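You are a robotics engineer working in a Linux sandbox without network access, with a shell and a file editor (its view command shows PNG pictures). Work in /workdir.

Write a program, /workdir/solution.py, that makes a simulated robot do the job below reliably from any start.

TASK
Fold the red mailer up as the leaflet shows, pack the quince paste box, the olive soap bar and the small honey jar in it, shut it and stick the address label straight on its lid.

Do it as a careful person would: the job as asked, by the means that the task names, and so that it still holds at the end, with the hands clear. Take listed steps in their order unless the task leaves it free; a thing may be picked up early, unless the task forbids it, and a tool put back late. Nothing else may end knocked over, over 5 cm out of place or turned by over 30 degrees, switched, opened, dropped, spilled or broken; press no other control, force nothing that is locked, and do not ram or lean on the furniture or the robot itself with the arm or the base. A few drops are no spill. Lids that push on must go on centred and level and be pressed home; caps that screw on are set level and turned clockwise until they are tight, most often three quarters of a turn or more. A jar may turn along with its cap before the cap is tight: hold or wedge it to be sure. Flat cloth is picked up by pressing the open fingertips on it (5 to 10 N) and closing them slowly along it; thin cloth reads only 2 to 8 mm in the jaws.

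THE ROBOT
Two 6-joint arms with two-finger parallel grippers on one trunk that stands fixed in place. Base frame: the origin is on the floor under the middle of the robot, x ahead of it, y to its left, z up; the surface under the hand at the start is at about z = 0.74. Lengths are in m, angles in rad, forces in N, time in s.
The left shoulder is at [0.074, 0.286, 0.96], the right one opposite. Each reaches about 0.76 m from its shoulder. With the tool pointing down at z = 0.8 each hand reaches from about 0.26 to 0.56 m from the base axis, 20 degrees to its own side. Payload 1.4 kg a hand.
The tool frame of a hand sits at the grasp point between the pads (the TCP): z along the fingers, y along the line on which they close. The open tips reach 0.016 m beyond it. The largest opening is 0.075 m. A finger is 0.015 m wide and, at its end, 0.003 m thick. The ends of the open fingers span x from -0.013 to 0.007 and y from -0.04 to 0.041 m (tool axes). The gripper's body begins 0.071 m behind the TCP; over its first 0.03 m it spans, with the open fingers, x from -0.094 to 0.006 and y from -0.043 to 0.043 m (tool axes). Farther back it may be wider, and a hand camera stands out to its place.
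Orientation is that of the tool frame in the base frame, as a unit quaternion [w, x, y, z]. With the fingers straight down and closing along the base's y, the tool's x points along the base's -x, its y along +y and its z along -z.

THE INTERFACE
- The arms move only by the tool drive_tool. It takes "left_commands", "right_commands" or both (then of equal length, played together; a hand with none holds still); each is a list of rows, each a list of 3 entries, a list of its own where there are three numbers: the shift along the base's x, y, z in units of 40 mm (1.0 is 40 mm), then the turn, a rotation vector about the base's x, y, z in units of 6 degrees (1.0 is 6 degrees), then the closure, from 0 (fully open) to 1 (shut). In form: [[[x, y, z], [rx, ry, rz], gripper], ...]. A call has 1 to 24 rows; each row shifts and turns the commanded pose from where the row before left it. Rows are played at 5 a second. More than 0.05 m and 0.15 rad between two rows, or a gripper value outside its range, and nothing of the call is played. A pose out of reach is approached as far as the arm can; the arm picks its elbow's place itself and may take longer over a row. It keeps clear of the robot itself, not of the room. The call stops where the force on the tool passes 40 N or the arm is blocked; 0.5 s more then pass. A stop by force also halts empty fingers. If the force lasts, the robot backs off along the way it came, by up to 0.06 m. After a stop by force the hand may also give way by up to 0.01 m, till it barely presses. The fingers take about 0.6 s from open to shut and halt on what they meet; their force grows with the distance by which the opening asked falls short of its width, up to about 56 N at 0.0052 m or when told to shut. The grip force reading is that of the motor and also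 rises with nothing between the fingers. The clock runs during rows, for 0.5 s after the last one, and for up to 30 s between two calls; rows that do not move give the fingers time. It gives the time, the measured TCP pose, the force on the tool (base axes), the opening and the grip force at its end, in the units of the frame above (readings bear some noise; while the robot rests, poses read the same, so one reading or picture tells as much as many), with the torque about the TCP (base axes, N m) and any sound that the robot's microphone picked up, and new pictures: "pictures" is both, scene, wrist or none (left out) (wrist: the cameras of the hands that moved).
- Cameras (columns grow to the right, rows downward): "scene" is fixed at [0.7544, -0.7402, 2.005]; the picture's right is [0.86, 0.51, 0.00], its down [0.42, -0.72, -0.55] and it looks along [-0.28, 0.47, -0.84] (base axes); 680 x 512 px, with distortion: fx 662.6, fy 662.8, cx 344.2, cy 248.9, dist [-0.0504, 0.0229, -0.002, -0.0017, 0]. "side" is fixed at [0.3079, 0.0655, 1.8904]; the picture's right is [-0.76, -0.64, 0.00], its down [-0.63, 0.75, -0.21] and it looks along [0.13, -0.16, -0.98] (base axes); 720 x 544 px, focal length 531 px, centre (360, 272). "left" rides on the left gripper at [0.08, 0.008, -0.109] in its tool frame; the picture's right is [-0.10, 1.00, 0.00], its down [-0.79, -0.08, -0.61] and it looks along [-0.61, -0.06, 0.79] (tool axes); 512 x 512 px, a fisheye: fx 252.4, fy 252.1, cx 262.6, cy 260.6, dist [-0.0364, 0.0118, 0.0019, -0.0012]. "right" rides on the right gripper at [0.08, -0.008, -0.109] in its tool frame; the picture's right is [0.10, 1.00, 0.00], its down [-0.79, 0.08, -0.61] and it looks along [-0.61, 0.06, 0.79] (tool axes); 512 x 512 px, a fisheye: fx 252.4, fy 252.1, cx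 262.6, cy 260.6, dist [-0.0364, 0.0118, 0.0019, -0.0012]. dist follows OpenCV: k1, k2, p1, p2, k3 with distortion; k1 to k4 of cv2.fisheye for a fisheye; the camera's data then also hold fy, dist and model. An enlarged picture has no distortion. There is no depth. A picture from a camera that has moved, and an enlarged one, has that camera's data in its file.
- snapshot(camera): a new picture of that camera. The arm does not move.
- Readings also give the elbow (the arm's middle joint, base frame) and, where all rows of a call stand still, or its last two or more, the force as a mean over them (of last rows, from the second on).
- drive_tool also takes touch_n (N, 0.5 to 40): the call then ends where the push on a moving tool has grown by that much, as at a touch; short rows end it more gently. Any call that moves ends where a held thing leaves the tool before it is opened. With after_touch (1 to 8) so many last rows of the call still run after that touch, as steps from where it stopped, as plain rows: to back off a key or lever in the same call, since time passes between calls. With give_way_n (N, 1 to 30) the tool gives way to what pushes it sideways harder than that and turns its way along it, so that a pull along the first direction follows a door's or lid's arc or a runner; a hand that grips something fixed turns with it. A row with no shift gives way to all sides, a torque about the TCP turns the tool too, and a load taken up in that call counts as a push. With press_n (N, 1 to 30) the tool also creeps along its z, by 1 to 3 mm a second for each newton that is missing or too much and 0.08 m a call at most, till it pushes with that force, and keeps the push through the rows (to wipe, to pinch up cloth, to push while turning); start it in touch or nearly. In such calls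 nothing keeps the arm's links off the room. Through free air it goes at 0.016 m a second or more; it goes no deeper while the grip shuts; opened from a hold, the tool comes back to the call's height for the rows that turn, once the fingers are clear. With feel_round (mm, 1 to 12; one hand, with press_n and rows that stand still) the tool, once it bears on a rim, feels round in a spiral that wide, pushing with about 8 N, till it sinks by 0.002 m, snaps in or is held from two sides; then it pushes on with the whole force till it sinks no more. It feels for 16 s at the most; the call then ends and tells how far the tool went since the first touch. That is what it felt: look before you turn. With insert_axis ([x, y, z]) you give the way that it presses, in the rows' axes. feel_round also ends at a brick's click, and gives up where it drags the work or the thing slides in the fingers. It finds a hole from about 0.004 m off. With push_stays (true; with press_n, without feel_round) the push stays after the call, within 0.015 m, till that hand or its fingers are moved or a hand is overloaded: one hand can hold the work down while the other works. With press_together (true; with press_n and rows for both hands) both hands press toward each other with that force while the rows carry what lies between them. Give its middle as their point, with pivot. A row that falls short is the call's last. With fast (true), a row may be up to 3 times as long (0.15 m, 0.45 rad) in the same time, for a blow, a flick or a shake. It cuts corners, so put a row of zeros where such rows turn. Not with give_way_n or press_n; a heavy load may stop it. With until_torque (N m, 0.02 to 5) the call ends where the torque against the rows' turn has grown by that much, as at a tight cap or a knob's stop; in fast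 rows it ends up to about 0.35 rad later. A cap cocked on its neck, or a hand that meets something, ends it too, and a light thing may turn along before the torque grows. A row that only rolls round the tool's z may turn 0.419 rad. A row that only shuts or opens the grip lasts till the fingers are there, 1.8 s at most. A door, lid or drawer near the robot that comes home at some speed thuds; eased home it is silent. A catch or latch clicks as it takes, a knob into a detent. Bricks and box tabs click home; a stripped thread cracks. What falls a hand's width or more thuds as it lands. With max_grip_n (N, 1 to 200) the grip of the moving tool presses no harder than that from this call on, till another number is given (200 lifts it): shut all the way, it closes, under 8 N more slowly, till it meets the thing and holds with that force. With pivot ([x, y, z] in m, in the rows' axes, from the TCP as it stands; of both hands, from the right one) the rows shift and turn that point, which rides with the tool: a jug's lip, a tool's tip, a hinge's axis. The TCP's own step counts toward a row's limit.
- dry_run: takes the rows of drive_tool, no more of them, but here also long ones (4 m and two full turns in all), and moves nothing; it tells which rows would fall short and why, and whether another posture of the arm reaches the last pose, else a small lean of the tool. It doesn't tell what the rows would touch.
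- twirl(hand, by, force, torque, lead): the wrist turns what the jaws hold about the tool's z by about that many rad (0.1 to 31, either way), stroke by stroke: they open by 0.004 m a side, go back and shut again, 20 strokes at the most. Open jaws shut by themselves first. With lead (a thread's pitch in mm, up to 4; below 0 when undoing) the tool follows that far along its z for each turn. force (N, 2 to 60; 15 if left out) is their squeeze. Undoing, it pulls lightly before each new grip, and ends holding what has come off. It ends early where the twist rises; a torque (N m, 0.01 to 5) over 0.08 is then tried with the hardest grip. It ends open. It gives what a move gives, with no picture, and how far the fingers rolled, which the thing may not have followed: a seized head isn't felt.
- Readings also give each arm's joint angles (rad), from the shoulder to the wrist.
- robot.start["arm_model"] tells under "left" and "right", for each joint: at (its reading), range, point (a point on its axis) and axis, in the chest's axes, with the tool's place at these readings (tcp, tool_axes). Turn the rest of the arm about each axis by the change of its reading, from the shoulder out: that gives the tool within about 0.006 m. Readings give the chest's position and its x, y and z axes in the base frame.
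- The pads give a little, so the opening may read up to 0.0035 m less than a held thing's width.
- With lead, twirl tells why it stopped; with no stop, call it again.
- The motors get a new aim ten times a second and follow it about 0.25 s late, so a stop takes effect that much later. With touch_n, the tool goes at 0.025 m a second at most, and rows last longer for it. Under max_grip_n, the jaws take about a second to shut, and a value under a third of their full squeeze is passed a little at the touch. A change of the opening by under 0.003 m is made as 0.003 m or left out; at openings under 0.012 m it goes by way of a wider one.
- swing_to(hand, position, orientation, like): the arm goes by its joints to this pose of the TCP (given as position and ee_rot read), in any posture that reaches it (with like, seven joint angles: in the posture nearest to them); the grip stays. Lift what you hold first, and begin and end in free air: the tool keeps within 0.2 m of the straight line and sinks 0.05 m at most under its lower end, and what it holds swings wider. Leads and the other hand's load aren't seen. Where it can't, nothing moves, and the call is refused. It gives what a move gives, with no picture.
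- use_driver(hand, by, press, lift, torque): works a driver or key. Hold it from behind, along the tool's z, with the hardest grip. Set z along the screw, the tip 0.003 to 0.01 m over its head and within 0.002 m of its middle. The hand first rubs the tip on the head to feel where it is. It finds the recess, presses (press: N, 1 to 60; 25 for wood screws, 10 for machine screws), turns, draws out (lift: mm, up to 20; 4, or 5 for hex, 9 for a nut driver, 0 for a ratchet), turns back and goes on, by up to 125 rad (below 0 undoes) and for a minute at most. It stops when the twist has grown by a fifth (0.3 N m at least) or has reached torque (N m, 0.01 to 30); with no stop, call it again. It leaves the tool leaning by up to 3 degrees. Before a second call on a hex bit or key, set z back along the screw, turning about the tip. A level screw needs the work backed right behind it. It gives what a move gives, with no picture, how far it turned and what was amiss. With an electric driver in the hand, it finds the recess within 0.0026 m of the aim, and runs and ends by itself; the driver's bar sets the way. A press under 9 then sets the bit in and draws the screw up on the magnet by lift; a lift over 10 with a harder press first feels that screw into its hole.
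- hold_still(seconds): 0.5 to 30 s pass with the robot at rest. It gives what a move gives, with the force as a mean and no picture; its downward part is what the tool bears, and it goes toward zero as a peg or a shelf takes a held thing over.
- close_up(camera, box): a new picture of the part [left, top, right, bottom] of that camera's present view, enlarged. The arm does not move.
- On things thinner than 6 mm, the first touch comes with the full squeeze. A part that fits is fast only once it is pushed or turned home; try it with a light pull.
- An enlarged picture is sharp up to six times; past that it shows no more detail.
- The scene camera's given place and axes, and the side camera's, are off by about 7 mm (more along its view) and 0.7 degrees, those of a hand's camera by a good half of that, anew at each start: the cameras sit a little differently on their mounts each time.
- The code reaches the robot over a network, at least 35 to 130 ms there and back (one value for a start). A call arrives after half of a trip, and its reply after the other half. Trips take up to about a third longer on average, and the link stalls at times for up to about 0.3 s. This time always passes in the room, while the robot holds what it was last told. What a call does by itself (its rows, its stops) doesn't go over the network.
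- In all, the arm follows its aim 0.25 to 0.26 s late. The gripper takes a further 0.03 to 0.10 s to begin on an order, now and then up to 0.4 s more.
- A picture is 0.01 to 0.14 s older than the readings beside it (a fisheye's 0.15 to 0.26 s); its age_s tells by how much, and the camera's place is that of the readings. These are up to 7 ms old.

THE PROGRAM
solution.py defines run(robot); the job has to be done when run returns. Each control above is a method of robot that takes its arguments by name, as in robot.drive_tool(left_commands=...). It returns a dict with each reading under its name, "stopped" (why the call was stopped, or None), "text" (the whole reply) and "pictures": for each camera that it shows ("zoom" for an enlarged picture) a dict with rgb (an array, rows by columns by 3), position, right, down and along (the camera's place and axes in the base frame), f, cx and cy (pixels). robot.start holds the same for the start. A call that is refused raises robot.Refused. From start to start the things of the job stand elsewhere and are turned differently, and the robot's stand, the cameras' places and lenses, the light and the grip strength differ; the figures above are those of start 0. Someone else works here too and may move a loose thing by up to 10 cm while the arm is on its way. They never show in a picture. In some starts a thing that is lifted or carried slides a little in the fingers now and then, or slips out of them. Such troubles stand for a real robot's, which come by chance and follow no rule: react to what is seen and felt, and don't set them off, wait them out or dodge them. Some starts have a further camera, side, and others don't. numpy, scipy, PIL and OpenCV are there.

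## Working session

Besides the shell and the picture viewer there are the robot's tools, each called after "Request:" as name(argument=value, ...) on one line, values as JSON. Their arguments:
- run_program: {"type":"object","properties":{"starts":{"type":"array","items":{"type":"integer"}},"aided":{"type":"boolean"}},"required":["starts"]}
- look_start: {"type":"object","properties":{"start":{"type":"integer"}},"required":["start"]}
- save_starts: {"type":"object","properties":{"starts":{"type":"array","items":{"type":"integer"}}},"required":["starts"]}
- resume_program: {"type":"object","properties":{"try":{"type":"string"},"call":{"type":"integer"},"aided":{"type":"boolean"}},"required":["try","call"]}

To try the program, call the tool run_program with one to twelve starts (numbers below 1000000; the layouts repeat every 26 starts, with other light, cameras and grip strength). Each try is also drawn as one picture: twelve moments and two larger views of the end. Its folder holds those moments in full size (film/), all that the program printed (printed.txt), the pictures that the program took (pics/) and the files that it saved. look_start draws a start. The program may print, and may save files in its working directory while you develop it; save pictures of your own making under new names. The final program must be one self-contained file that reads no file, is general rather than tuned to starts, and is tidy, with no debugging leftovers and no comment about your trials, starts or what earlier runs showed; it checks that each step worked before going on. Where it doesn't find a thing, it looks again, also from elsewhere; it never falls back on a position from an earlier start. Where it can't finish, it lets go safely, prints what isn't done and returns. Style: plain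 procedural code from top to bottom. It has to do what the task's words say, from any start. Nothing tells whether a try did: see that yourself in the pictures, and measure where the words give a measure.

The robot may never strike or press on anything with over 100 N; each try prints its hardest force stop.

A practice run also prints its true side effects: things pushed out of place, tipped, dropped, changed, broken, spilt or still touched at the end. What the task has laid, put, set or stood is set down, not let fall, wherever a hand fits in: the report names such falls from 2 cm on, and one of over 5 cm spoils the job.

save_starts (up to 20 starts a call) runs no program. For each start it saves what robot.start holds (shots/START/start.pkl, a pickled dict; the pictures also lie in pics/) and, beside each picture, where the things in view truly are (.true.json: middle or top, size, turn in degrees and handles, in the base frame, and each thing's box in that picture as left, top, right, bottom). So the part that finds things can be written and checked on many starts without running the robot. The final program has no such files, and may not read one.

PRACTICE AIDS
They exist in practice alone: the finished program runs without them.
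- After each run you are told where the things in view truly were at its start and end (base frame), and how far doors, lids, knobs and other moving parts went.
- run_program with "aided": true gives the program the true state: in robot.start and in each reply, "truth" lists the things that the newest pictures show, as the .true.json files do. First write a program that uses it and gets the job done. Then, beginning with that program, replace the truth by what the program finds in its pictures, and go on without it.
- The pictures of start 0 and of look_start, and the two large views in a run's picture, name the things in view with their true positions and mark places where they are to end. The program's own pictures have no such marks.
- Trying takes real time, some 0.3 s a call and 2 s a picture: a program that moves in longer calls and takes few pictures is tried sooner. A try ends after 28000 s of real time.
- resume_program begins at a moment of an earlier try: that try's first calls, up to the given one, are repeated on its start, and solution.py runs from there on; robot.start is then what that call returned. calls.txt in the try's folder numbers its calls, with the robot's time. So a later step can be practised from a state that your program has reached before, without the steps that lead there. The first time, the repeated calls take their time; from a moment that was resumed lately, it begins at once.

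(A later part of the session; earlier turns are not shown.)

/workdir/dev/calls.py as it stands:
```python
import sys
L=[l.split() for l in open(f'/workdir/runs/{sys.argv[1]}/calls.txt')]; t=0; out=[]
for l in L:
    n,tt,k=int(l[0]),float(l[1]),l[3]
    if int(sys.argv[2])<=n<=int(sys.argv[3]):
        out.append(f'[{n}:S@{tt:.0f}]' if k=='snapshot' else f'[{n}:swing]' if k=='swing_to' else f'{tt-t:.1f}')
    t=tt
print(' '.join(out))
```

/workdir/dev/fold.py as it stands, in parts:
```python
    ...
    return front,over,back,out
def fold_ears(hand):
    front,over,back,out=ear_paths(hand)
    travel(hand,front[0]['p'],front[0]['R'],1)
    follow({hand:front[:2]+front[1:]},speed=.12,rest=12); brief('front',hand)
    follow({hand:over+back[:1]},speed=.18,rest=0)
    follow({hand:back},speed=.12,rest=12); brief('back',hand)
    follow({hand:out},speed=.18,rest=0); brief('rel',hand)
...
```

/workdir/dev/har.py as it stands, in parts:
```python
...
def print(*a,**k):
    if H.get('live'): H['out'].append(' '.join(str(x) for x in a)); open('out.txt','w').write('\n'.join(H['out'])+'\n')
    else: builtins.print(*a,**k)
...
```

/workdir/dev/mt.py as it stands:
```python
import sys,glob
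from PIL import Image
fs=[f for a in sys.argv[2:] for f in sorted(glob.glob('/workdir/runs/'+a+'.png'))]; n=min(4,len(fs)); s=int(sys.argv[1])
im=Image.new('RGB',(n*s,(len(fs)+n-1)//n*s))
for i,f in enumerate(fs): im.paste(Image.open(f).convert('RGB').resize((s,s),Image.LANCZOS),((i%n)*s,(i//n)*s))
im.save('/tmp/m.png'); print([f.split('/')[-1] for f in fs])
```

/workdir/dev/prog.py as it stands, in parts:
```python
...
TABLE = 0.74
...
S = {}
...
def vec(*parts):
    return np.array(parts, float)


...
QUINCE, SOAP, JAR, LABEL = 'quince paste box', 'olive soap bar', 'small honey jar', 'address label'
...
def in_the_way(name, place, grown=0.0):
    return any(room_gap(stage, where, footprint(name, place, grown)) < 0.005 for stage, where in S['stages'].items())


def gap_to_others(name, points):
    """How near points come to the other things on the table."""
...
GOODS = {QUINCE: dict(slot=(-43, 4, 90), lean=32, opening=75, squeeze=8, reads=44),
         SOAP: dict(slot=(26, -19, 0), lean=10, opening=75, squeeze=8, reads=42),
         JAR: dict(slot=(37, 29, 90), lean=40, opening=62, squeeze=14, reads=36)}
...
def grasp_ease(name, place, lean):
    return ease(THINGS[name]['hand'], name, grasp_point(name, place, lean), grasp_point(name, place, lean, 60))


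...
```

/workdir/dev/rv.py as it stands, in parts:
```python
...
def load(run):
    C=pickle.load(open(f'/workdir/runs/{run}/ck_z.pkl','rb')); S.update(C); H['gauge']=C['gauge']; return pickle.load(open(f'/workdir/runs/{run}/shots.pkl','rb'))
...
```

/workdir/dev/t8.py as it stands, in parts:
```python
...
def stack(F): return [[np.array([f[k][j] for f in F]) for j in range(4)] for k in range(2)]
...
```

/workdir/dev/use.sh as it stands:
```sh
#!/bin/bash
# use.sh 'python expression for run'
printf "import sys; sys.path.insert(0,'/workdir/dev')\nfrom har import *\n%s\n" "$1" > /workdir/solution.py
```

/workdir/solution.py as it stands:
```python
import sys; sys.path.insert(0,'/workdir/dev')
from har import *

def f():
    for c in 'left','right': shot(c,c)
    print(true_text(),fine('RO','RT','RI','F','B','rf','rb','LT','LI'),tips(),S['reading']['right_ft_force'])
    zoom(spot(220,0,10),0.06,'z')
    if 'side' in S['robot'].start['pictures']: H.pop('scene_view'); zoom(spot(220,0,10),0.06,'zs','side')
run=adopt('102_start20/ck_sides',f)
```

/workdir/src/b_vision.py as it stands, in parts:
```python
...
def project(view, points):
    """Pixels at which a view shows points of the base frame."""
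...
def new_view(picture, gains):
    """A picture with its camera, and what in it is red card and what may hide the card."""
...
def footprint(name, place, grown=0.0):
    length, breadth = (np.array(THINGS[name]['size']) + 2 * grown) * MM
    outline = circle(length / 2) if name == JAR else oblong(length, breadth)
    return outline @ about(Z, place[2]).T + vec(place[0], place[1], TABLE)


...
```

Request:
resume_program(try="101_start20", call=410, aided=true)

```text
start 20: the program ran to its end; ended at 745 s after 4 calls; force stops 0; side effects: fp box is still touched; picture: runs/104_start20/film.png
truly, at the start (base frame, m): red mailer middle [0.464, 0.197, 0.741], turned -4.0 degrees; quince paste box middle [0.536, 0.538, 0.749], turned -88.0 degrees; red mailer inside top [0.465, 0.201, 0.743], turned -4.0 degrees; olive soap bar middle [0.331, 0.478, 0.749], turned -9.0 degrees; small honey jar middle [0.308, -0.157, 0.759], turned 63.0 degrees; address label middle [0.372, -0.303, 0.815], turned -81.0 degrees; red mailer left front ear middle [0.336, 0.114, 0.741], turned to -0.0 degrees (shut 90.0, open 0.0); red mailer left back ear middle [0.349, 0.297, 0.741], turned to 0.0 degrees (shut 90.0, open 0.0); red mailer left inner wall middle [0.266, 0.211, 0.741], turned to 0.0 degrees (shut 90.0, open 0.0); red mailer left wall top middle [0.3, 0.209, 0.741], turned to 0.0 degrees (shut 90.0, open 0.0); red mailer left outer wall middle [0.335, 0.206, 0.741], turned to 0.0 degrees (shut 90.0, open 0.0); red mailer left lid wing middle [0.367, 0.39, 0.741], turned to 0.0 degrees (shut 90.0, open 0.0); red mailer front wall middle [0.458, 0.104, 0.741], turned to 0.0 degrees (shut 90.0, open 0.0); red mailer back wall middle [0.471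, 0.29, 0.741], turned to -0.0 degrees (shut 90.0, open 0.0); red mailer lid middle [0.477, 0.381, 0.741], turned to -0.0 degrees (shut 90.0, open 0.0); red mailer tuck flap middle [0.484, 0.468, 0.741], turned to -0.0 degrees (shut 90.0, open 0.0)
truly, at the end (base frame, m): red mailer middle [0.463, 0.163, 0.741], turned -90.0 degrees; quince paste box middle [0.536, 0.538, 0.749], turned -88.0 degrees; red mailer inside top [0.467, 0.163, 0.743], turned -90.0 degrees; olive soap bar middle [0.331, 0.478, 0.749], turned -9.0 degrees; small honey jar middle [0.362, -0.439, 0.759], turned 34.0 degrees; address label middle [0.372, -0.303, 0.815], turned -81.0 degrees; red mailer right inner wall middle [0.463, -0.034, 0.751], turned to 16.1 degrees (shut 90.0, open 0.0); red mailer left inner wall middle [0.463, 0.255, 0.774], turned to 89.5 degrees (shut 90.0, open 0.0); red mailer left outer wall middle [0.463, 0.262, 0.773], turned to 89.6 degrees (shut 90.0, open 0.0); red mailer left front ear middle [0.43, 0.259, 0.772], turned to 89.5 degrees (shut 90.0, open 0.0); red mailer left back ear middle [0.498, 0.258, 0.772], turned to 89.5 degrees (shut 90.0, open 0.0); red mailer left wall top middle [0.463, 0.259, 0.805], turned to 89.9 degrees (shut 90.0, open 0.0); red mailer right wall top middle [0.463, -0.001, 0.742], turned to 0.9 degrees (shut 90.0, open 0.0); red mailer front wall middle [0.402, 0.164, 0.773], turned to 90.4 degrees (shut 90.0, open 0.0); red mailer back wall middle [0.526, 0.163, 0.773], turned to 88.5 degrees (shut 90.0, open 0.0); red mailer right outer wall middle [0.463, 0.033, 0.742], turned to 0.4 degrees (shut 90.0, open 0.0)
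truly, parts that move: red mailer left front ear turns from 90 (shut) to 0 (open) degrees: -0 at the start, -75.7 to 162.4 on the way, 89.5 at the end; red mailer left back ear turns from 90 (shut) to 0 (open) degrees: 0 at the start, -77.8 to 145.5 on the way, 89.5 at the end; red mailer left inner wall turns from 90 (shut) to 0 (open) degrees: 0 at the start, 0 to 109.3 on the way, 89.5 at the end; red mailer left wall top turns from 90 (shut) to 0 (open) degrees: 0 at the start, 0 to 98.9 on the way, 89.9 at the end; red mailer left outer wall turns from 90 (shut) to 0 (open) degrees: 0 at the start, -0.1 to 90.4 on the way, 89.6 at the end; red mailer left lid wing turns from 90 (shut) to 0 (open) degrees: 0 at the start, -1.8 to 0.1 on the way, -1.4 at the end; red mailer front wall turns from 90 (shut) to 0 (open) degrees: 0 at the start, 0 to 160.2 on the way, 90.4 at the end; red mailer back wall turns from 90 (shut) to 0 (open) degrees: -0 at the start, -0.1 to 160.9 on the way, 88.5 at the end
```

```bash
cd /workdir; cat runs/104_start20/out.txt; python3 dev/mt.py 450 '104_start20/z*' '104_start20/right'
```

```text
[463 163 -90] F=90 B=88 lf=90 lb=90 LO=90 LT=90 LI=90 RT=1 RI=16 F=90.4 B=88.5 rf=nan rb=nan LT=89.9 LI=89.5 RO=0.4 RT=0.9 RI=16.1  l[-62.   -0.7   5.7] w0.0 r[221.6   5.6   7.1] w0.0 [-6.5, -3.2, 4.9]
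== ck z call 4 t=744.6 real=3
['z.png', 'right.png']
```

View /tmp/m.png

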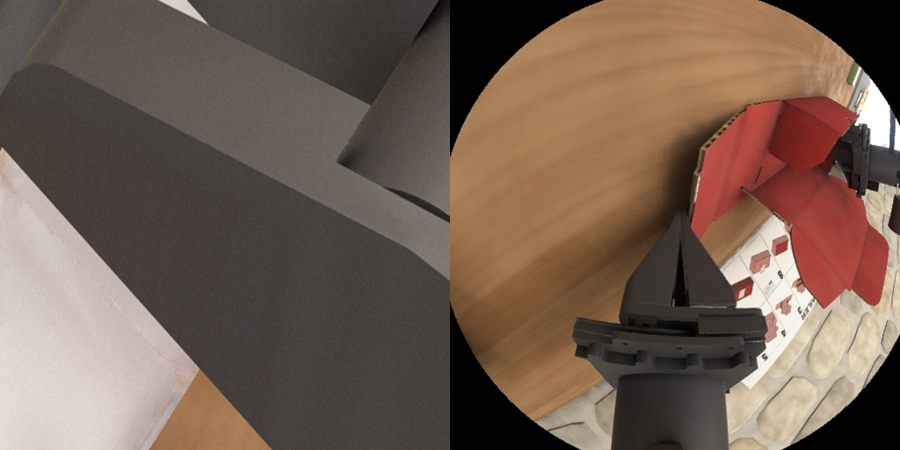

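```bash
cd /workdir; dev/use.sh "
def f():
    hand='right'; shot('right','a'); S['mailer'][:3]=to_belief(true_state())[:3]
    S['mailer'][:2]+=way(0,0.006)[:2]
    take_up_pose(hand)
    follow({hand: [fork(hand, 220, 4, 0, 15, 45)]}, speed=0.05, rest=0)
    print(fine('RO','RT','RI'),tips())
    prev=fork(hand, 220, 4, 0, 15, 45)
    for outer, curl, radius, opening, roll, push in ((8, 20, 48, 0, 50, 0.5), (25, 28, 38, 0, 55, 1.2), (45, 32, 30, 0, 55, 1.3),(65, 33, 24, 0, 50, 1.5)):
        p, normal = on_inner_wall(outer, curl, radius, 4.5)
        pt=fork(hand, *p, opening, 25, roll, push * normal)
        for t in .5,1:
            follow({hand:[{**pt,'p':prev['p']+t*(pt['p']-prev['p']),'R':turn(t*turn_of(pt['R']@prev['R'].T))@prev['R']}]},rest=0)
            shot('right',f'b{outer:02d}_{t:.1f}'); print(p,t,fine('RO','RT','RI','rf','rb'),tips())
        prev=pt
run=adopt('102_start20/ck_sides',f)"
```

```text
(no output)
```

Request:
resume_program(try="101_start20", call=410, aided=true)

```text
start 20: the program ran to its end; ended at 754 s after 19 calls; force stops 0; side effects: fp box is still touched; picture: runs/105_start20/film.png
truly, at the start (base frame, m): red mailer middle [0.464, 0.197, 0.741], turned -4.0 degrees; quince paste box middle [0.536, 0.538, 0.749], turned -88.0 degrees; red mailer inside top [0.465, 0.201, 0.743], turned -4.0 degrees; olive soap bar middle [0.331, 0.478, 0.749], turned -9.0 degrees; small honey jar middle [0.308, -0.157, 0.759], turned 63.0 degrees; address label middle [0.372, -0.303, 0.815], turned -81.0 degrees; red mailer left front ear middle [0.336, 0.114, 0.741], turned to -0.0 degrees (shut 90.0, open 0.0); red mailer left back ear middle [0.349, 0.297, 0.741], turned to 0.0 degrees (shut 90.0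, open 0.0); red mailer left inner wall middle [0.266, 0.211, 0.741], turned to 0.0 degrees (shut 90.0, open 0.0); red mailer left wall top middle [0.3, 0.209, 0.741], turned to 0.0 degrees (shut 90.0, open 0.0); red mailer left outer wall middle [0.335, 0.206, 0.741], turned to 0.0 degrees (shut 90.0, open 0.0); red mailer left lid wing middle [0.367, 0.39, 0.741], turned to 0.0 degrees (shut 90.0, open 0.0); red mailer front wall middle [0.458, 0.104, 0.741], turned to 0.0 degrees (shut 90.0, open 0.0); red mailer back wall middle [0.471, 0.29, 0.741], turned to -0.0 degrees (shut 90.0, open 0.0); red mailer lid middle [0.477, 0.381, 0.741], turned to -0.0 degrees (shut 90.0, open 0.0); red mailer tuck flap middle [0.484, 0.468, 0.741], turned to -0.0 degrees (shut 90.0, open 0.0)
truly, at the end (base frame, m): red mailer middle [0.463, 0.163, 0.741], turned -90.0 degrees; quince paste box middle [0.536, 0.538, 0.749], turned -88.0 degrees; red mailer inside top [0.467, 0.163, 0.743], turned -90.0 degrees; olive soap bar middle [0.331, 0.478, 0.749], turned -9.0 degrees; small honey jar middle [0.362, -0.439, 0.759], turned 34.0 degrees; address label middle [0.372, -0.303, 0.815], turned -81.0 degrees; red mailer left inner wall middle [0.464, 0.255, 0.774], turned to 89.5 degrees (shut 90.0, open 0.0); red mailer left outer wall middle [0.464, 0.262, 0.773], turned to 89.6 degrees (shut 90.0, open 0.0); red mailer left back ear middle [0.499, 0.258, 0.773], turned to 89.5 degrees (shut 90.0, open 0.0); red mailer left wall top middle [0.464, 0.259, 0.805], turned to 89.9 degrees (shut 90.0, open 0.0); red mailer front wall middle [0.402, 0.164, 0.773], turned to 90.4 degrees (shut 90.0, open 0.0); red mailer right lid wing middle [0.537, 0.053, 0.864], turned to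 0.0 degrees (shut 90.0, open 0.0); red mailer right front ear middle [0.429, 0.067, 0.772], turned to 87.0 degrees (shut 90.0, open 0.0); red mailer right back ear middle [0.507, 0.048, 0.772], turned to 40.8 degrees (shut 90.0, open 0.0); red mailer back wall middle [0.526, 0.163, 0.773], turned to 88.0 degrees (shut 90.0, open 0.0); red mailer right outer wall middle [0.463, 0.033, 0.741], turned to -0.0 degrees (shut 90.0, open 0.0)
truly, parts that move: red mailer left front ear turns from 90 (shut) to 0 (open) degrees: -0 at the start, -0 to -0 on the way, -0 at the end; red mailer left back ear turns from 90 (shut) to 0 (open) degrees: 0 at the start, 0 to 89.5 on the way, 89.5 at the end; red mailer left inner wall turns from 90 (shut) to 0 (open) degrees: 0 at the start, 0 to 89.5 on the way, 89.5 at the end; red mailer left wall top turns from 90 (shut) to 0 (open) degrees: 0 at the start, 0 to 89.9 on the way, 89.9 at the end; red mailer left outer wall turns from 90 (shut) to 0 (open) degrees: 0 at the start, 0 to 89.6 on the way, 89.6 at the end; red mailer left lid wing turns from 90 (shut) to 0 (open) degrees: 0 at the start, 0 to 0 on the way, 0 at the end; red mailer front wall turns from 90 (shut) to 0 (open) degrees: 0 at the start, 0 to 90.4 on the way, 90.4 at the end; red mailer back wall turns from 90 (shut) to 0 (open) degrees: -0 at the start, -0 to 88.5 on the way, 88 at the end
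```

```bash
cd /workdir; cat runs/105_start20/out.txt; for s in 20 22 2009 3016; do python3 dev/lg.py 102_start$s 0 700 LO,LT,LI,RO,RT,RI | grep roll_side | awk '{n[NR]=$0} END{for(i=1;i<=NR;i++) if((i-1)%12==2||(i-1)%12==3) print n[i]}'; done
```

```text
RO=0.4 RT=1.1 RI=16.5  l[-61.7  -0.7   5.7] w0.0 r[221.2  12.1   6.9] w0.0
[211.7  30.3] 0.5 rf=87.0 rb=40.5 RO=1.3 RT=2.1 RI=18.3  l[-61.7  -0.7   5.7] w0.0 r[219.8   6.6  14.2] w0.0
[211.7  30.3] 1 rf=87.0 rb=40.5 RO=4.3 RT=3.7 RI=21.5  l[-61.7  -0.7   5.7] w0.0 r[216.5   7.   26.9] w0.0
[187.6  59.2] 0.5 rf=87.0 rb=40.5 RO=4.4 RT=10.5 RI=33.3  l[-61.7  -0.7   5.7] w0.0 r[203.9   9.2  42.4] w0.0
[187.6  59.2] 1 rf=87.0 rb=40.7 RO=5.6 RT=16.5 RI=39.8  l[-62.1  -1.1   5.4] w0.0 r[194.6   8.8  52.1] w0.0
[158.1  79.6] 0.5 rf=nan rb=40.7 RO=5.6 RT=29.8 RI=46.8  l[-62.1  -1.1   5.4] w0.0 r[179.7   6.9  65.2] w0.0
[158.1  79.6] 1 rf=nan rb=40.8 RO=nan RT=10.8 RI=21.1  l[-62.1  -1.1   5.4] w0.0 r[155.8   9.7  85.9] w0.0
[128.1  89.4] 0.5 rf=87.0 rb=40.8 RO=nan RT=nan RI=21.1  l[-62.4  -0.5   5.6] w0.0 r[136.4   7.4  89.9] w0.0
[128.1  89.4] 1 rf=87.0 rb=40.8 RO=-0.0 RT=nan RI=nan  l[-61.6  -0.7   5.6] w0.0 r[121.3   7.1  95.1] w0.0
== ck z call 19 t=753.9 real=24
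377 roll_side l(-220 3 5)e(-2 -1 -1)w0 LI=16
378 roll_side l(-123 2 96)e(5 -1 4)w0 LO=67 LT=7 LI=28
439 roll_side r(221 5 8)e(2 1 2)w0 
440 roll_side r(123 3 100)e(-5 -1 6)w0 RO=66 RT=8 RI=27
379 roll_side l(-219 5 4)e(0 -1 -1)w0 
380 roll_side l(-125 3 92)e(3 -1 0)w0 LO=67 LT=6 LI=26
428 roll_side r(220 4 7)e(0 1 2)w0 
429 roll_side r(126 2 94)e(-3 -1 2)w0 RO=67 RT=6 RI=23
425 roll_side l(-221 4 6)e(-3 1 -0)w0 
426 roll_side l(-123 0 93)e(4 -1 1)w0 LO=70 LT=6 LI=20
474 roll_side r(222 4 9)e(0 0 2)w0 
475 roll_side r(125 2 99)e(-6 -1 5)w0 RO=66 RT=7 RI=28
386 roll_side l(-220 3 4)e(-0 -2 -1)w0 
387 roll_side l(-123 1 94)e(6 -2 2)w0 LO=69 LT=7 LI=26
452 roll_side r(219 4 7)e(-0 0 1)w0 
453 roll_side r(122 5 102)e(-6 2 8)w0 RO=66 RT=8 RI=28
```

```bash
cd /workdir; dev/use.sh "
def f():
    hand='right'; shot('right','a'); S['mailer'][:3]=to_belief(true_state())[:3]
    for k,v in {'right outer':0,'right top':1,'right inner':16,'right front ear':90,'right back ear':85}.items(): S['mailer'][SLOT[k]]=v
    take_up_pose(hand); S['holder']='left'; S['locked']=['left']
    follow({hand: [fork(hand, 243, 6, 0, 15, 45),fork(hand, 250, 50, 0, 15, 45)]}, speed=0.1, rest=0)
    observe({'right front ear':92,'right back ear':85})
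    for i,(p,R) in enumerate([(spot(60,0,30),mirrored(hand,0,15,30)),(spot(90,0,30),mirrored(hand,0,15,0)),(spot(90,0,30),mirrored(hand,0,25,55))]):
        pt=gaze(p,R,0.24); print(margin(hand,pt['p'],R),clearance(hand,reach(hand,pt['p'],R)))
        go_to({hand:pt},rest=3); photograph(hand); cv2.imwrite(f'c{i}.png',H['picture']['rgb'][...,::-1])
    cv2.imwrite(f'b.png',H['shots'][0]['picture']['rgb'][...,::-1])
run=adopt('102_start20/ck_sides',f)"
```

```text
(no output)
```

Request:
resume_program(try="101_start20", call=410, aided=true)

```text
start 20: the program ran to its end; ended at 756 s after 8 calls; force stops 0; side effects: fp box is still touched; picture: runs/106_start20/film.png
truly, at the start (base frame, m): red mailer middle [0.464, 0.197, 0.741], turned -4.0 degrees; quince paste box middle [0.536, 0.538, 0.749], turned -88.0 degrees; red mailer inside top [0.465, 0.201, 0.743], turned -4.0 degrees; olive soap bar middle [0.331, 0.478, 0.749], turned -9.0 degrees; small honey jar middle [0.308, -0.157, 0.759], turned 63.0 degrees; address label middle [0.372, -0.303, 0.815], turned -81.0 degrees; red mailer left front ear middle [0.336, 0.114, 0.741], turned to -0.0 degrees (shut 90.0, open 0.0); red mailer left back ear middle [0.349, 0.297, 0.741], turned to 0.0 degrees (shut 90.0, open 0.0); red mailer left inner wall middle [0.266, 0.211, 0.741], turned to 0.0 degrees (shut 90.0, open 0.0); red mailer left wall top middle [0.3, 0.209, 0.741], turned to 0.0 degrees (shut 90.0, open 0.0); red mailer left outer wall middle [0.335, 0.206, 0.741], turned to 0.0 degrees (shut 90.0, open 0.0); red mailer left lid wing middle [0.367, 0.39, 0.741], turned to 0.0 degrees (shut 90.0, open 0.0); red mailer front wall middle [0.458, 0.104, 0.741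], turned to 0.0 degrees (shut 90.0, open 0.0); red mailer back wall middle [0.471, 0.29, 0.741], turned to -0.0 degrees (shut 90.0, open 0.0); red mailer lid middle [0.477, 0.381, 0.741], turned to -0.0 degrees (shut 90.0, open 0.0); red mailer tuck flap middle [0.484, 0.468, 0.741], turned to -0.0 degrees (shut 90.0, open 0.0)
truly, at the end (base frame, m): red mailer middle [0.463, 0.163, 0.741], turned -90.0 degrees; quince paste box middle [0.536, 0.538, 0.749], turned -88.0 degrees; red mailer inside top [0.467, 0.163, 0.743], turned -90.0 degrees; olive soap bar middle [0.331, 0.478, 0.749], turned -9.0 degrees; small honey jar middle [0.362, -0.439, 0.759], turned 34.0 degrees; address label middle [0.372, -0.303, 0.815], turned -81.0 degrees; red mailer left inner wall middle [0.464, 0.255, 0.774], turned to 89.5 degrees (shut 90.0, open 0.0); red mailer left outer wall middle [0.464, 0.262, 0.773], turned to 89.6 degrees (shut 90.0, open 0.0); red mailer left wall top middle [0.464, 0.259, 0.805], turned to 89.9 degrees (shut 90.0, open 0.0); red mailer right lid wing middle [0.536, 0.053, 0.865], turned to 0.0 degrees (shut 90.0, open 0.0); red mailer front wall middle [0.402, 0.164, 0.773], turned to 90.4 degrees (shut 90.0, open 0.0); red mailer back wall middle [0.526, 0.163, 0.773], turned to 88.5 degrees (shut 90.0, open 0.0); red mailer right back ear middle [0.507, 0.047, 0.772], turned to 40.5 degrees (shut 90.0, open 0.0); red mailer right front ear middle [0.429, 0.067, 0.772], turned to 87.0 degrees (shut 90.0, open 0.0); red mailer left lid wing middle [0.537, 0.274, 0.864], turned to -1.4 degrees (shut 90.0, open 0.0); red mailer lid middle [0.536, 0.163, 0.864], turned to -7.9 degrees (shut 90.0, open 0.0)
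truly, parts that move: red mailer left front ear turns from 90 (shut) to 0 (open) degrees: -0 at the start, -0 to -0 on the way, -0 at the end; red mailer left back ear turns from 90 (shut) to 0 (open) degrees: 0 at the start, 0 to 0 on the way, 0 at the end; red mailer left inner wall turns from 90 (shut) to 0 (open) degrees: 0 at the start, 0 to 89.5 on the way, 89.5 at the end; red mailer left wall top turns from 90 (shut) to 0 (open) degrees: 0 at the start, 0 to 89.9 on the way, 89.9 at the end; red mailer left outer wall turns from 90 (shut) to 0 (open) degrees: 0 at the start, 0 to 89.6 on the way, 89.6 at the end; red mailer left lid wing turns from 90 (shut) to 0 (open) degrees: 0 at the start, -1.4 to 0 on the way, -1.4 at the end; red mailer front wall turns from 90 (shut) to 0 (open) degrees: 0 at the start, 0 to 90.4 on the way, 90.4 at the end; red mailer back wall turns from 90 (shut) to 0 (open) degrees: -0 at the start, -0 to 88.5 on the way, 88.5 at the end
TypeError("unsupported operand type(s) for +: 'NoneType' and 'float'")
```

```bash
cd /workdir; cat runs/106_start20/out.txt; python3 dev/mt.py 450 '106_start20/b' '106_start20/c?'
```

```text
5  n224 0.94 e(2 -1 -0.6) rb+8 [463 163 -90] F=90 B=88 rf=87 rb=40 LO=90 LT=90 LI=90 lid=-8
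56.15589863254862 0.13070751868243524
f:11>clearance:381>balls:373>true_chain:138 TypeError("unsupported operand type(s) for +: 'NoneType' and 'float'")
== ck z call 8 t=755.9 real=20
['c0.png']
```

View /tmp/m.png

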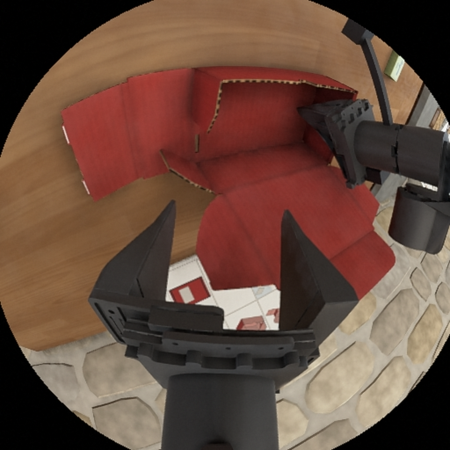

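```bash
cd /workdir; for r in 102_start20 102_start22 102_start2009 102_start3016 091_start0 091_start2 091_start4 091_start9 091_start11 091_start12 091_start13 091_start16 091_start17 091_start18 091_start19; do echo "$r: $(python3 dev/lg.py $r 0 700 rb 2>/dev/null| grep 'rb=' | awk '{print $2 ":" $NF}' | sed 's/rb=//; s/fold_ears/fe/' | awk '/fe:/{f=1} f' | tr '\n' ' ')"; done
```

```text
102_start20: fe:-44 fe:-43 fe:-42 fe:153 fe:154 fe:86 roll_side:90 
102_start22: fe:153 fe:154 fe:87 observe:86 roll_side:90 
102_start2009: fe:-44 fe:-43 fe:158 fe:89 seat_back_:88 roll_side:89 roll_side:90 
102_start3016: fe:-44 fe:160 fe:161 fe:90 
091_start0: fe:-44 fe:161 fe:91 lock_side:90 
091_start2: fe:159 fe:160 fe:90 roll_side:91 roll_side:90 
091_start4: fe:148 fe:84 carry:83 roll_side:89 roll_side:90 
091_start9: fe:-43 fe:-44 fe:-43 fe:152 fe:86 roll_side:89 roll_side:90 
091_start11: fe:154 fe:87 carry:86 roll_side:89 roll_side:90 
091_start12: fe:154 fe:87 carry:86 roll_side:90 
091_start13: fe:-44 fe:153 fe:86 roll_side:90 
091_start16: fe:-44 fe:-43 fe:-42 fe:154 fe:87 carry:86 roll_side:90 
091_start17: fe:-43 fe:148 fe:149 fe:84 roll_side:89 roll_side:90 
091_start18: fe:-43 fe:156 fe:157 fe:88 roll_side:90 
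091_start19: fe:-43 fe:151 fe:152 fe:85 roll_side:89 roll_side:90 
```

View /workdir/runs/101_start2009/film.png

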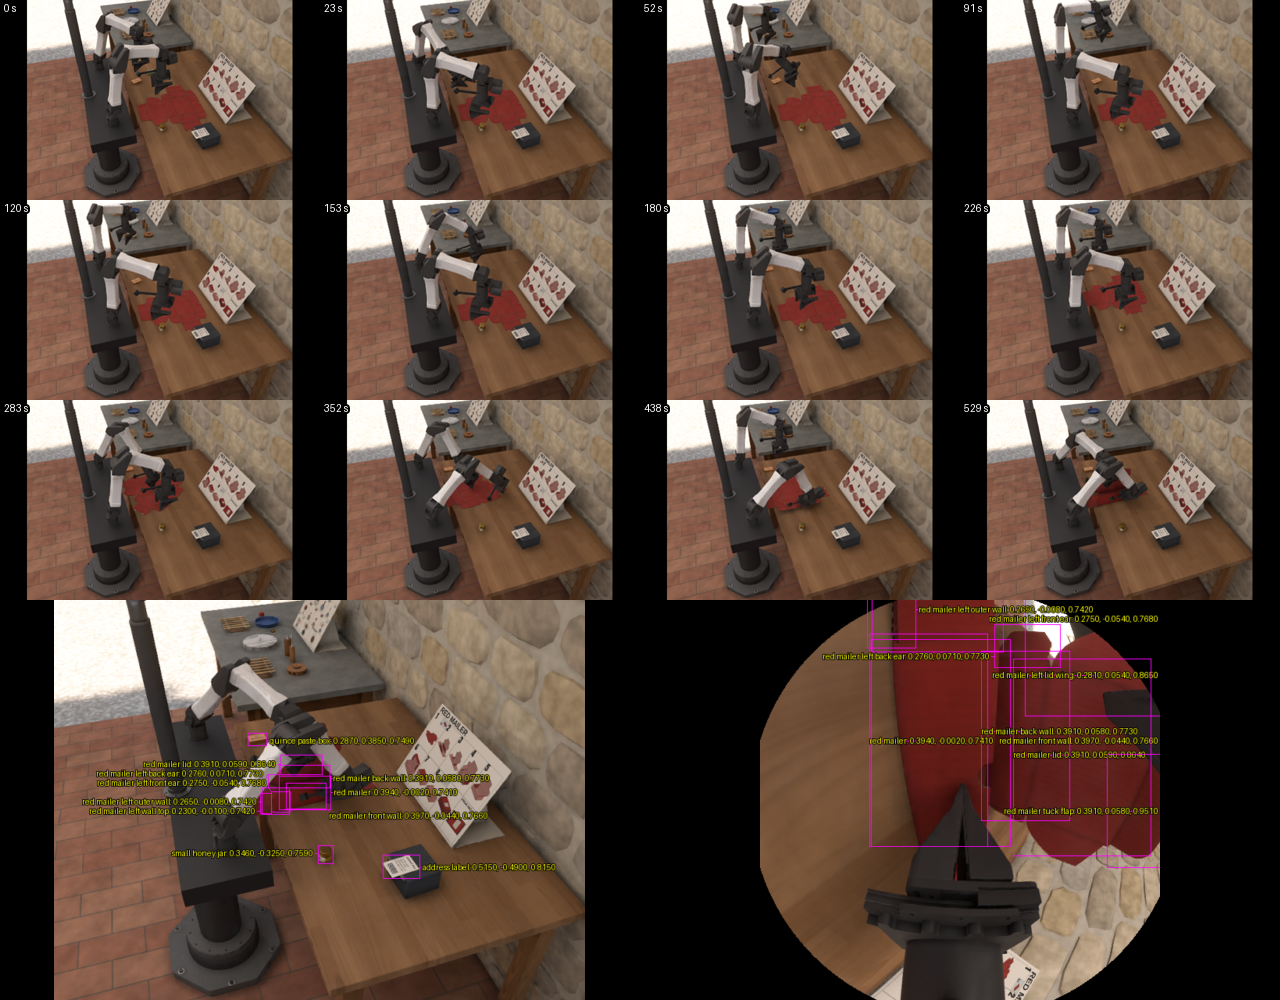

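```bash
cd /workdir; python3 dev/calls.py 101_start20 190 300; echo; python3 dev/calls.py 101_start3016 270 420; echo; cat > dev/forces.py <<'E'
"""forces.py RUNPREFIX...: the largest force readings by step"""
import sys,pickle,glob,collections; sys.path.insert(0,'/workdir/dev')
import numpy as np
D=collections.defaultdict(list)
for d in sorted(sum([glob.glob(f'/workdir/runs/{a}*') for a in sys.argv[1:]],[])):
    try: L=pickle.load(open(d+'/log.pkl','rb'))
    except Exception: continue
    M=collections.defaultdict(float)
    for l in L:
        for h in('left','right'):
            k=l[1].split(':')[0],h[0]; M[k]=max(M[k],np.linalg.norm(l[7][h]['force']))
        if l[8] and 'limit' in l[8]: print(d[-12:],l[0],l[1],l[8][:70])
    for k,v in M.items(): D[k].append(v)
for k,v in sorted(D.items(),key=lambda kv:-np.mean(kv[1])):
    if max(v)>27: print(k,len(v),np.percentile(v,[50,90,100]).round())
E
python3 dev/forces.py 090 091 102
```

```text
[190:S@333] [191:S@333] 4.3 4.2 0.9 1.0 1.0 2.2 2.1 1.0 1.2 2.7 2.2 1.8 1.8 1.8 1.8 1.8 2.2 4.3 2.1 3.9 [212:S@377] [213:S@377] 4.7 3.7 1.0 1.6 1.0 3.9 4.5 1.1 1.0 1.0 1.2 1.4 3.0 [227:S@406] [228:S@407] 3.8 1.9 1.4 1.0 0.9 1.0 1.8 2.1 2.6 1.6 2.1 1.8 1.0 2.9 [243:S@433] [244:S@433] 4.1 2.2 1.4 1.0 1.2 1.8 1.9 2.6 1.4 2.4 2.1 0.9 3.7 [258:S@460] [259:S@460] 4.0 1.8 1.4 2.6 2.9 [265:S@472] 2.7 3.6 1.6 5.5 0.8 1.2 1.0 2.2 0.9 1.0 5.6 1.8 2.2 1.2 3.4 [281:S@507] 2.6 3.0 2.1 3.7 [286:S@519] [287:S@519] 3.8 2.7 1.3 1.0 1.0 2.6 2.9 [295:S@534] 2.9 2.7 1.7 0.9 5.6

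1.9 2.6 1.5 2.3 1.8 1.1 2.6 [277:S@476] [278:S@476] 4.1 2.0 1.4 1.1 1.8 1.4 3.1 1.4 1.9 1.8 1.0 2.7 [291:S@500] [292:S@500] 2.7 2.1 1.4 0.9 1.0 2.8 2.7 [300:S@514] 2.4 3.2 1.6 1.0 1.0 1.0 5.5 0.7 1.4 1.0 2.2 1.0 0.9 1.0 5.6 1.7 2.2 1.2 3.4 [320:S@552] 2.7 3.3 2.2 2.9 [325:S@563] [326:S@563] 2.8 2.5 1.4 1.1 0.9 1.0 2.6 2.7 [335:S@578] 2.6 2.9 1.6 0.9 1.0 1.0 5.5 0.8 1.5 0.9 2.3 0.9 1.0 5.6 1.7 2.2 1.2 3.4 [354:S@615] 2.5 3.0 2.0 4.4 1.6 1.0 1.0 1.0 4.1 2.6 1.0 1.1 1.4 3.5 [369:S@645] [370:S@646] 2.5 2.5 1.4 1.0 0.9 1.0 2.6 2.6 [379:S@660] 2.4 2.0 1.6 4.0 1.8 1.6 1.2 2.4 1.0 1.4 2.4 1.4 2.3 1.3 2.0 2.3 2.4 1.6 1.2 2.7 2.1 [401:swing] [402:swing] 1.0 1.3 1.0 1.9 1.2 2.3 1.2 6.2 1.1 1.4 1.2 1.8 1.1 1.6 1.2 3.7 2.4 2.0

s/090_start1 415 lock_side:1614 stopped in row 4 (left hand): the force on the tool passed its limit a
/090_start11 542 lock_side:1605 stopped in row 7 (left hand): the force on the tool passed its limit a
/091_start13 245 lift_edge:1330 stopped in row 4 (right hand): the force on the tool passed its limit 
s/091_start2 379 fold_ears:1544 stopped in row 8 (right hand): the force on the tool passed its limit 
('lift_edge', 'l') 25 [26. 27. 27.]
('lift_edge', 'r') 25 [25. 26. 28.]
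('overbend', 'r') 25 [24. 28. 31.]
```

```bash
cd /workdir; cat > /tmp/a.py <<'E'
import sys,pickle,glob; sys.path.insert(0,'/workdir/dev')
from har import *
C=pickle.load(open('/workdir/runs/102_start24/ck_z.pkl','rb')); S.update(C); print(S['stages'],S['things'],S['taken'])
name=SOAP; lean=S['taken'][1]
for label,things in ('with quince',dict(S['things'])),('alone',{k:v for k,v in S['things'].items() if k!=QUINCE}):
  S['things']=things; print(label)
  for y in np.arange(0.58,0.36,-0.02):
    row=''
    for x in np.arange(0.25,0.66,0.025):
        c='w'
        for yaw in (0,-30,-60,30,60):
            p=vec(x,y,yaw)
            k='w' if in_the_way(name,p,8) else 'g' if gap_to_others(name,footprint(name,p))<=0.035 else 'a' if grasp_ease(name,p,lean)<0 else 'p' if grasp_ease(name,p,GOODS[name]['lean'])<0 else '#'
            c=max(c,k,key='wgap#'.index)
        row+=c
    print(f'{y:.2f}',row)
E
python3 /tmp/a.py; python3 - <<'E'
import json,glob
import numpy as np
R={}
for f in glob.glob('/workdir/shots/*/pics/*scene.true.json')+glob.glob('/workdir/shots/*/*scene.true.json'):
    d=json.load(open(f)); d=d if isinstance(d,list) else d.get('things',d)
    for t in d:
        if not t['name'].startswith('red mailer '): R.setdefault(t['name'],[]).append(t.get('centre') or t.get('top'))
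for k,v in R.items(): v=np.array(v); print(k,len(v),v.min(0),v.max(0))
E
```

```text
{'flat': array([0.4, 0.1]), 'ears': array([0.5, 0.1]), 'wall': array([0.5, 0.2]), 'shut': array([0.4, 0. ])} {'quince paste box': array([0.5, 0.5, 0. ]), 'olive soap bar': array([ 0.6,  0.4, 72. ]), 'small honey jar': array([ 0.4, -0.2,  0. ]), 'address label': array([ 0.5, -0.3, 16.5])} (array([ 0.6,  0.4, 72. ]), 15)
with quince
0.58 a##########paaaaa
0.56 a##########paaaaa
0.54 a####gggggggpaaaa
0.52 a####gggggggaaaaa
0.50 a###gggggggggaaaa
0.48 a###gggggggggpaaa
0.46 a###gggggggggpaaa
0.44 a###wwwwwwwwgpaaa
0.42 aawwwwwwwwwwwpaaa
0.40 awwwwwwwwwwwwwaaa
0.38 wwwwwwwwwwwwwwaaa
alone
0.58 a##########paaaaa
0.56 a##########paaaaa
0.54 a###########paaaa
0.52 a###########paaaa
0.50 a###########paaaa
0.48 a############paaa
0.46 a############paaa
0.44 a###wwwwwwww#paaa
0.42 aawwwwwwwwwwwpaaa
0.40 awwwwwwwwwwwwwaaa
0.38 wwwwwwwwwwwwwwaaa
red mailer 20 [ 0.332 -0.159  0.741] [0.554 0.207 0.741]
quince paste box 20 [0.263 0.191 0.749] [0.624 0.451 0.749]
olive soap bar 20 [0.297 0.228 0.749] [0.68  0.502 0.749]
small honey jar 20 [ 0.236 -0.481  0.759] [ 0.593 -0.146  0.759]
address label 20 [ 0.333 -0.524  0.815] [ 0.674 -0.245  0.815]
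label feeder 4 [ 0.382 -0.508  0.777] [ 0.499 -0.381  0.777]
```

```bash
cd /workdir; ls shots | head -30 | tr '\n' ' '; cat > /tmp/a.py <<'E'
import sys,pickle,glob; sys.path.insert(0,'/workdir/dev')
from har import *
tiles=[]
for d in sorted(glob.glob('/workdir/shots/*/start.pkl'))[:20]:
    st=pickle.load(open(d,'rb')); v=new_view(st['pictures']['scene'],1.0)
    xs=np.arange(1.0,0.0,-0.005); ys=np.arange(0.9,-0.9,-0.005)
    g=np.stack(np.meshgrid(xs,ys,[TABLE],indexing='ij'),-1)[:,:,0]; px=project(v,g).astype('f4')
    im=cv2.remap(st['pictures']['scene']['rgb'],px[...,0],px[...,1],cv2.INTER_LINEAR)
    for y in (-0.6,0.6): im[:,int((0.9-y)/0.005)]=(0,255,255)
    for x in (0.2,0.7): im[int((1-x)/0.005)]=(0,255,255)
    tiles.append(im)
cv2.imwrite('/tmp/m.png',np.vstack([np.hstack(tiles[i:i+4]) for i in range(0,20,4)])[...,::-1])
E
python3 /tmp/a.py
```

```text
0 1 10 11 12 13 14 15 16 17 18 19 2 3 4 5 6 7 8 9 
```

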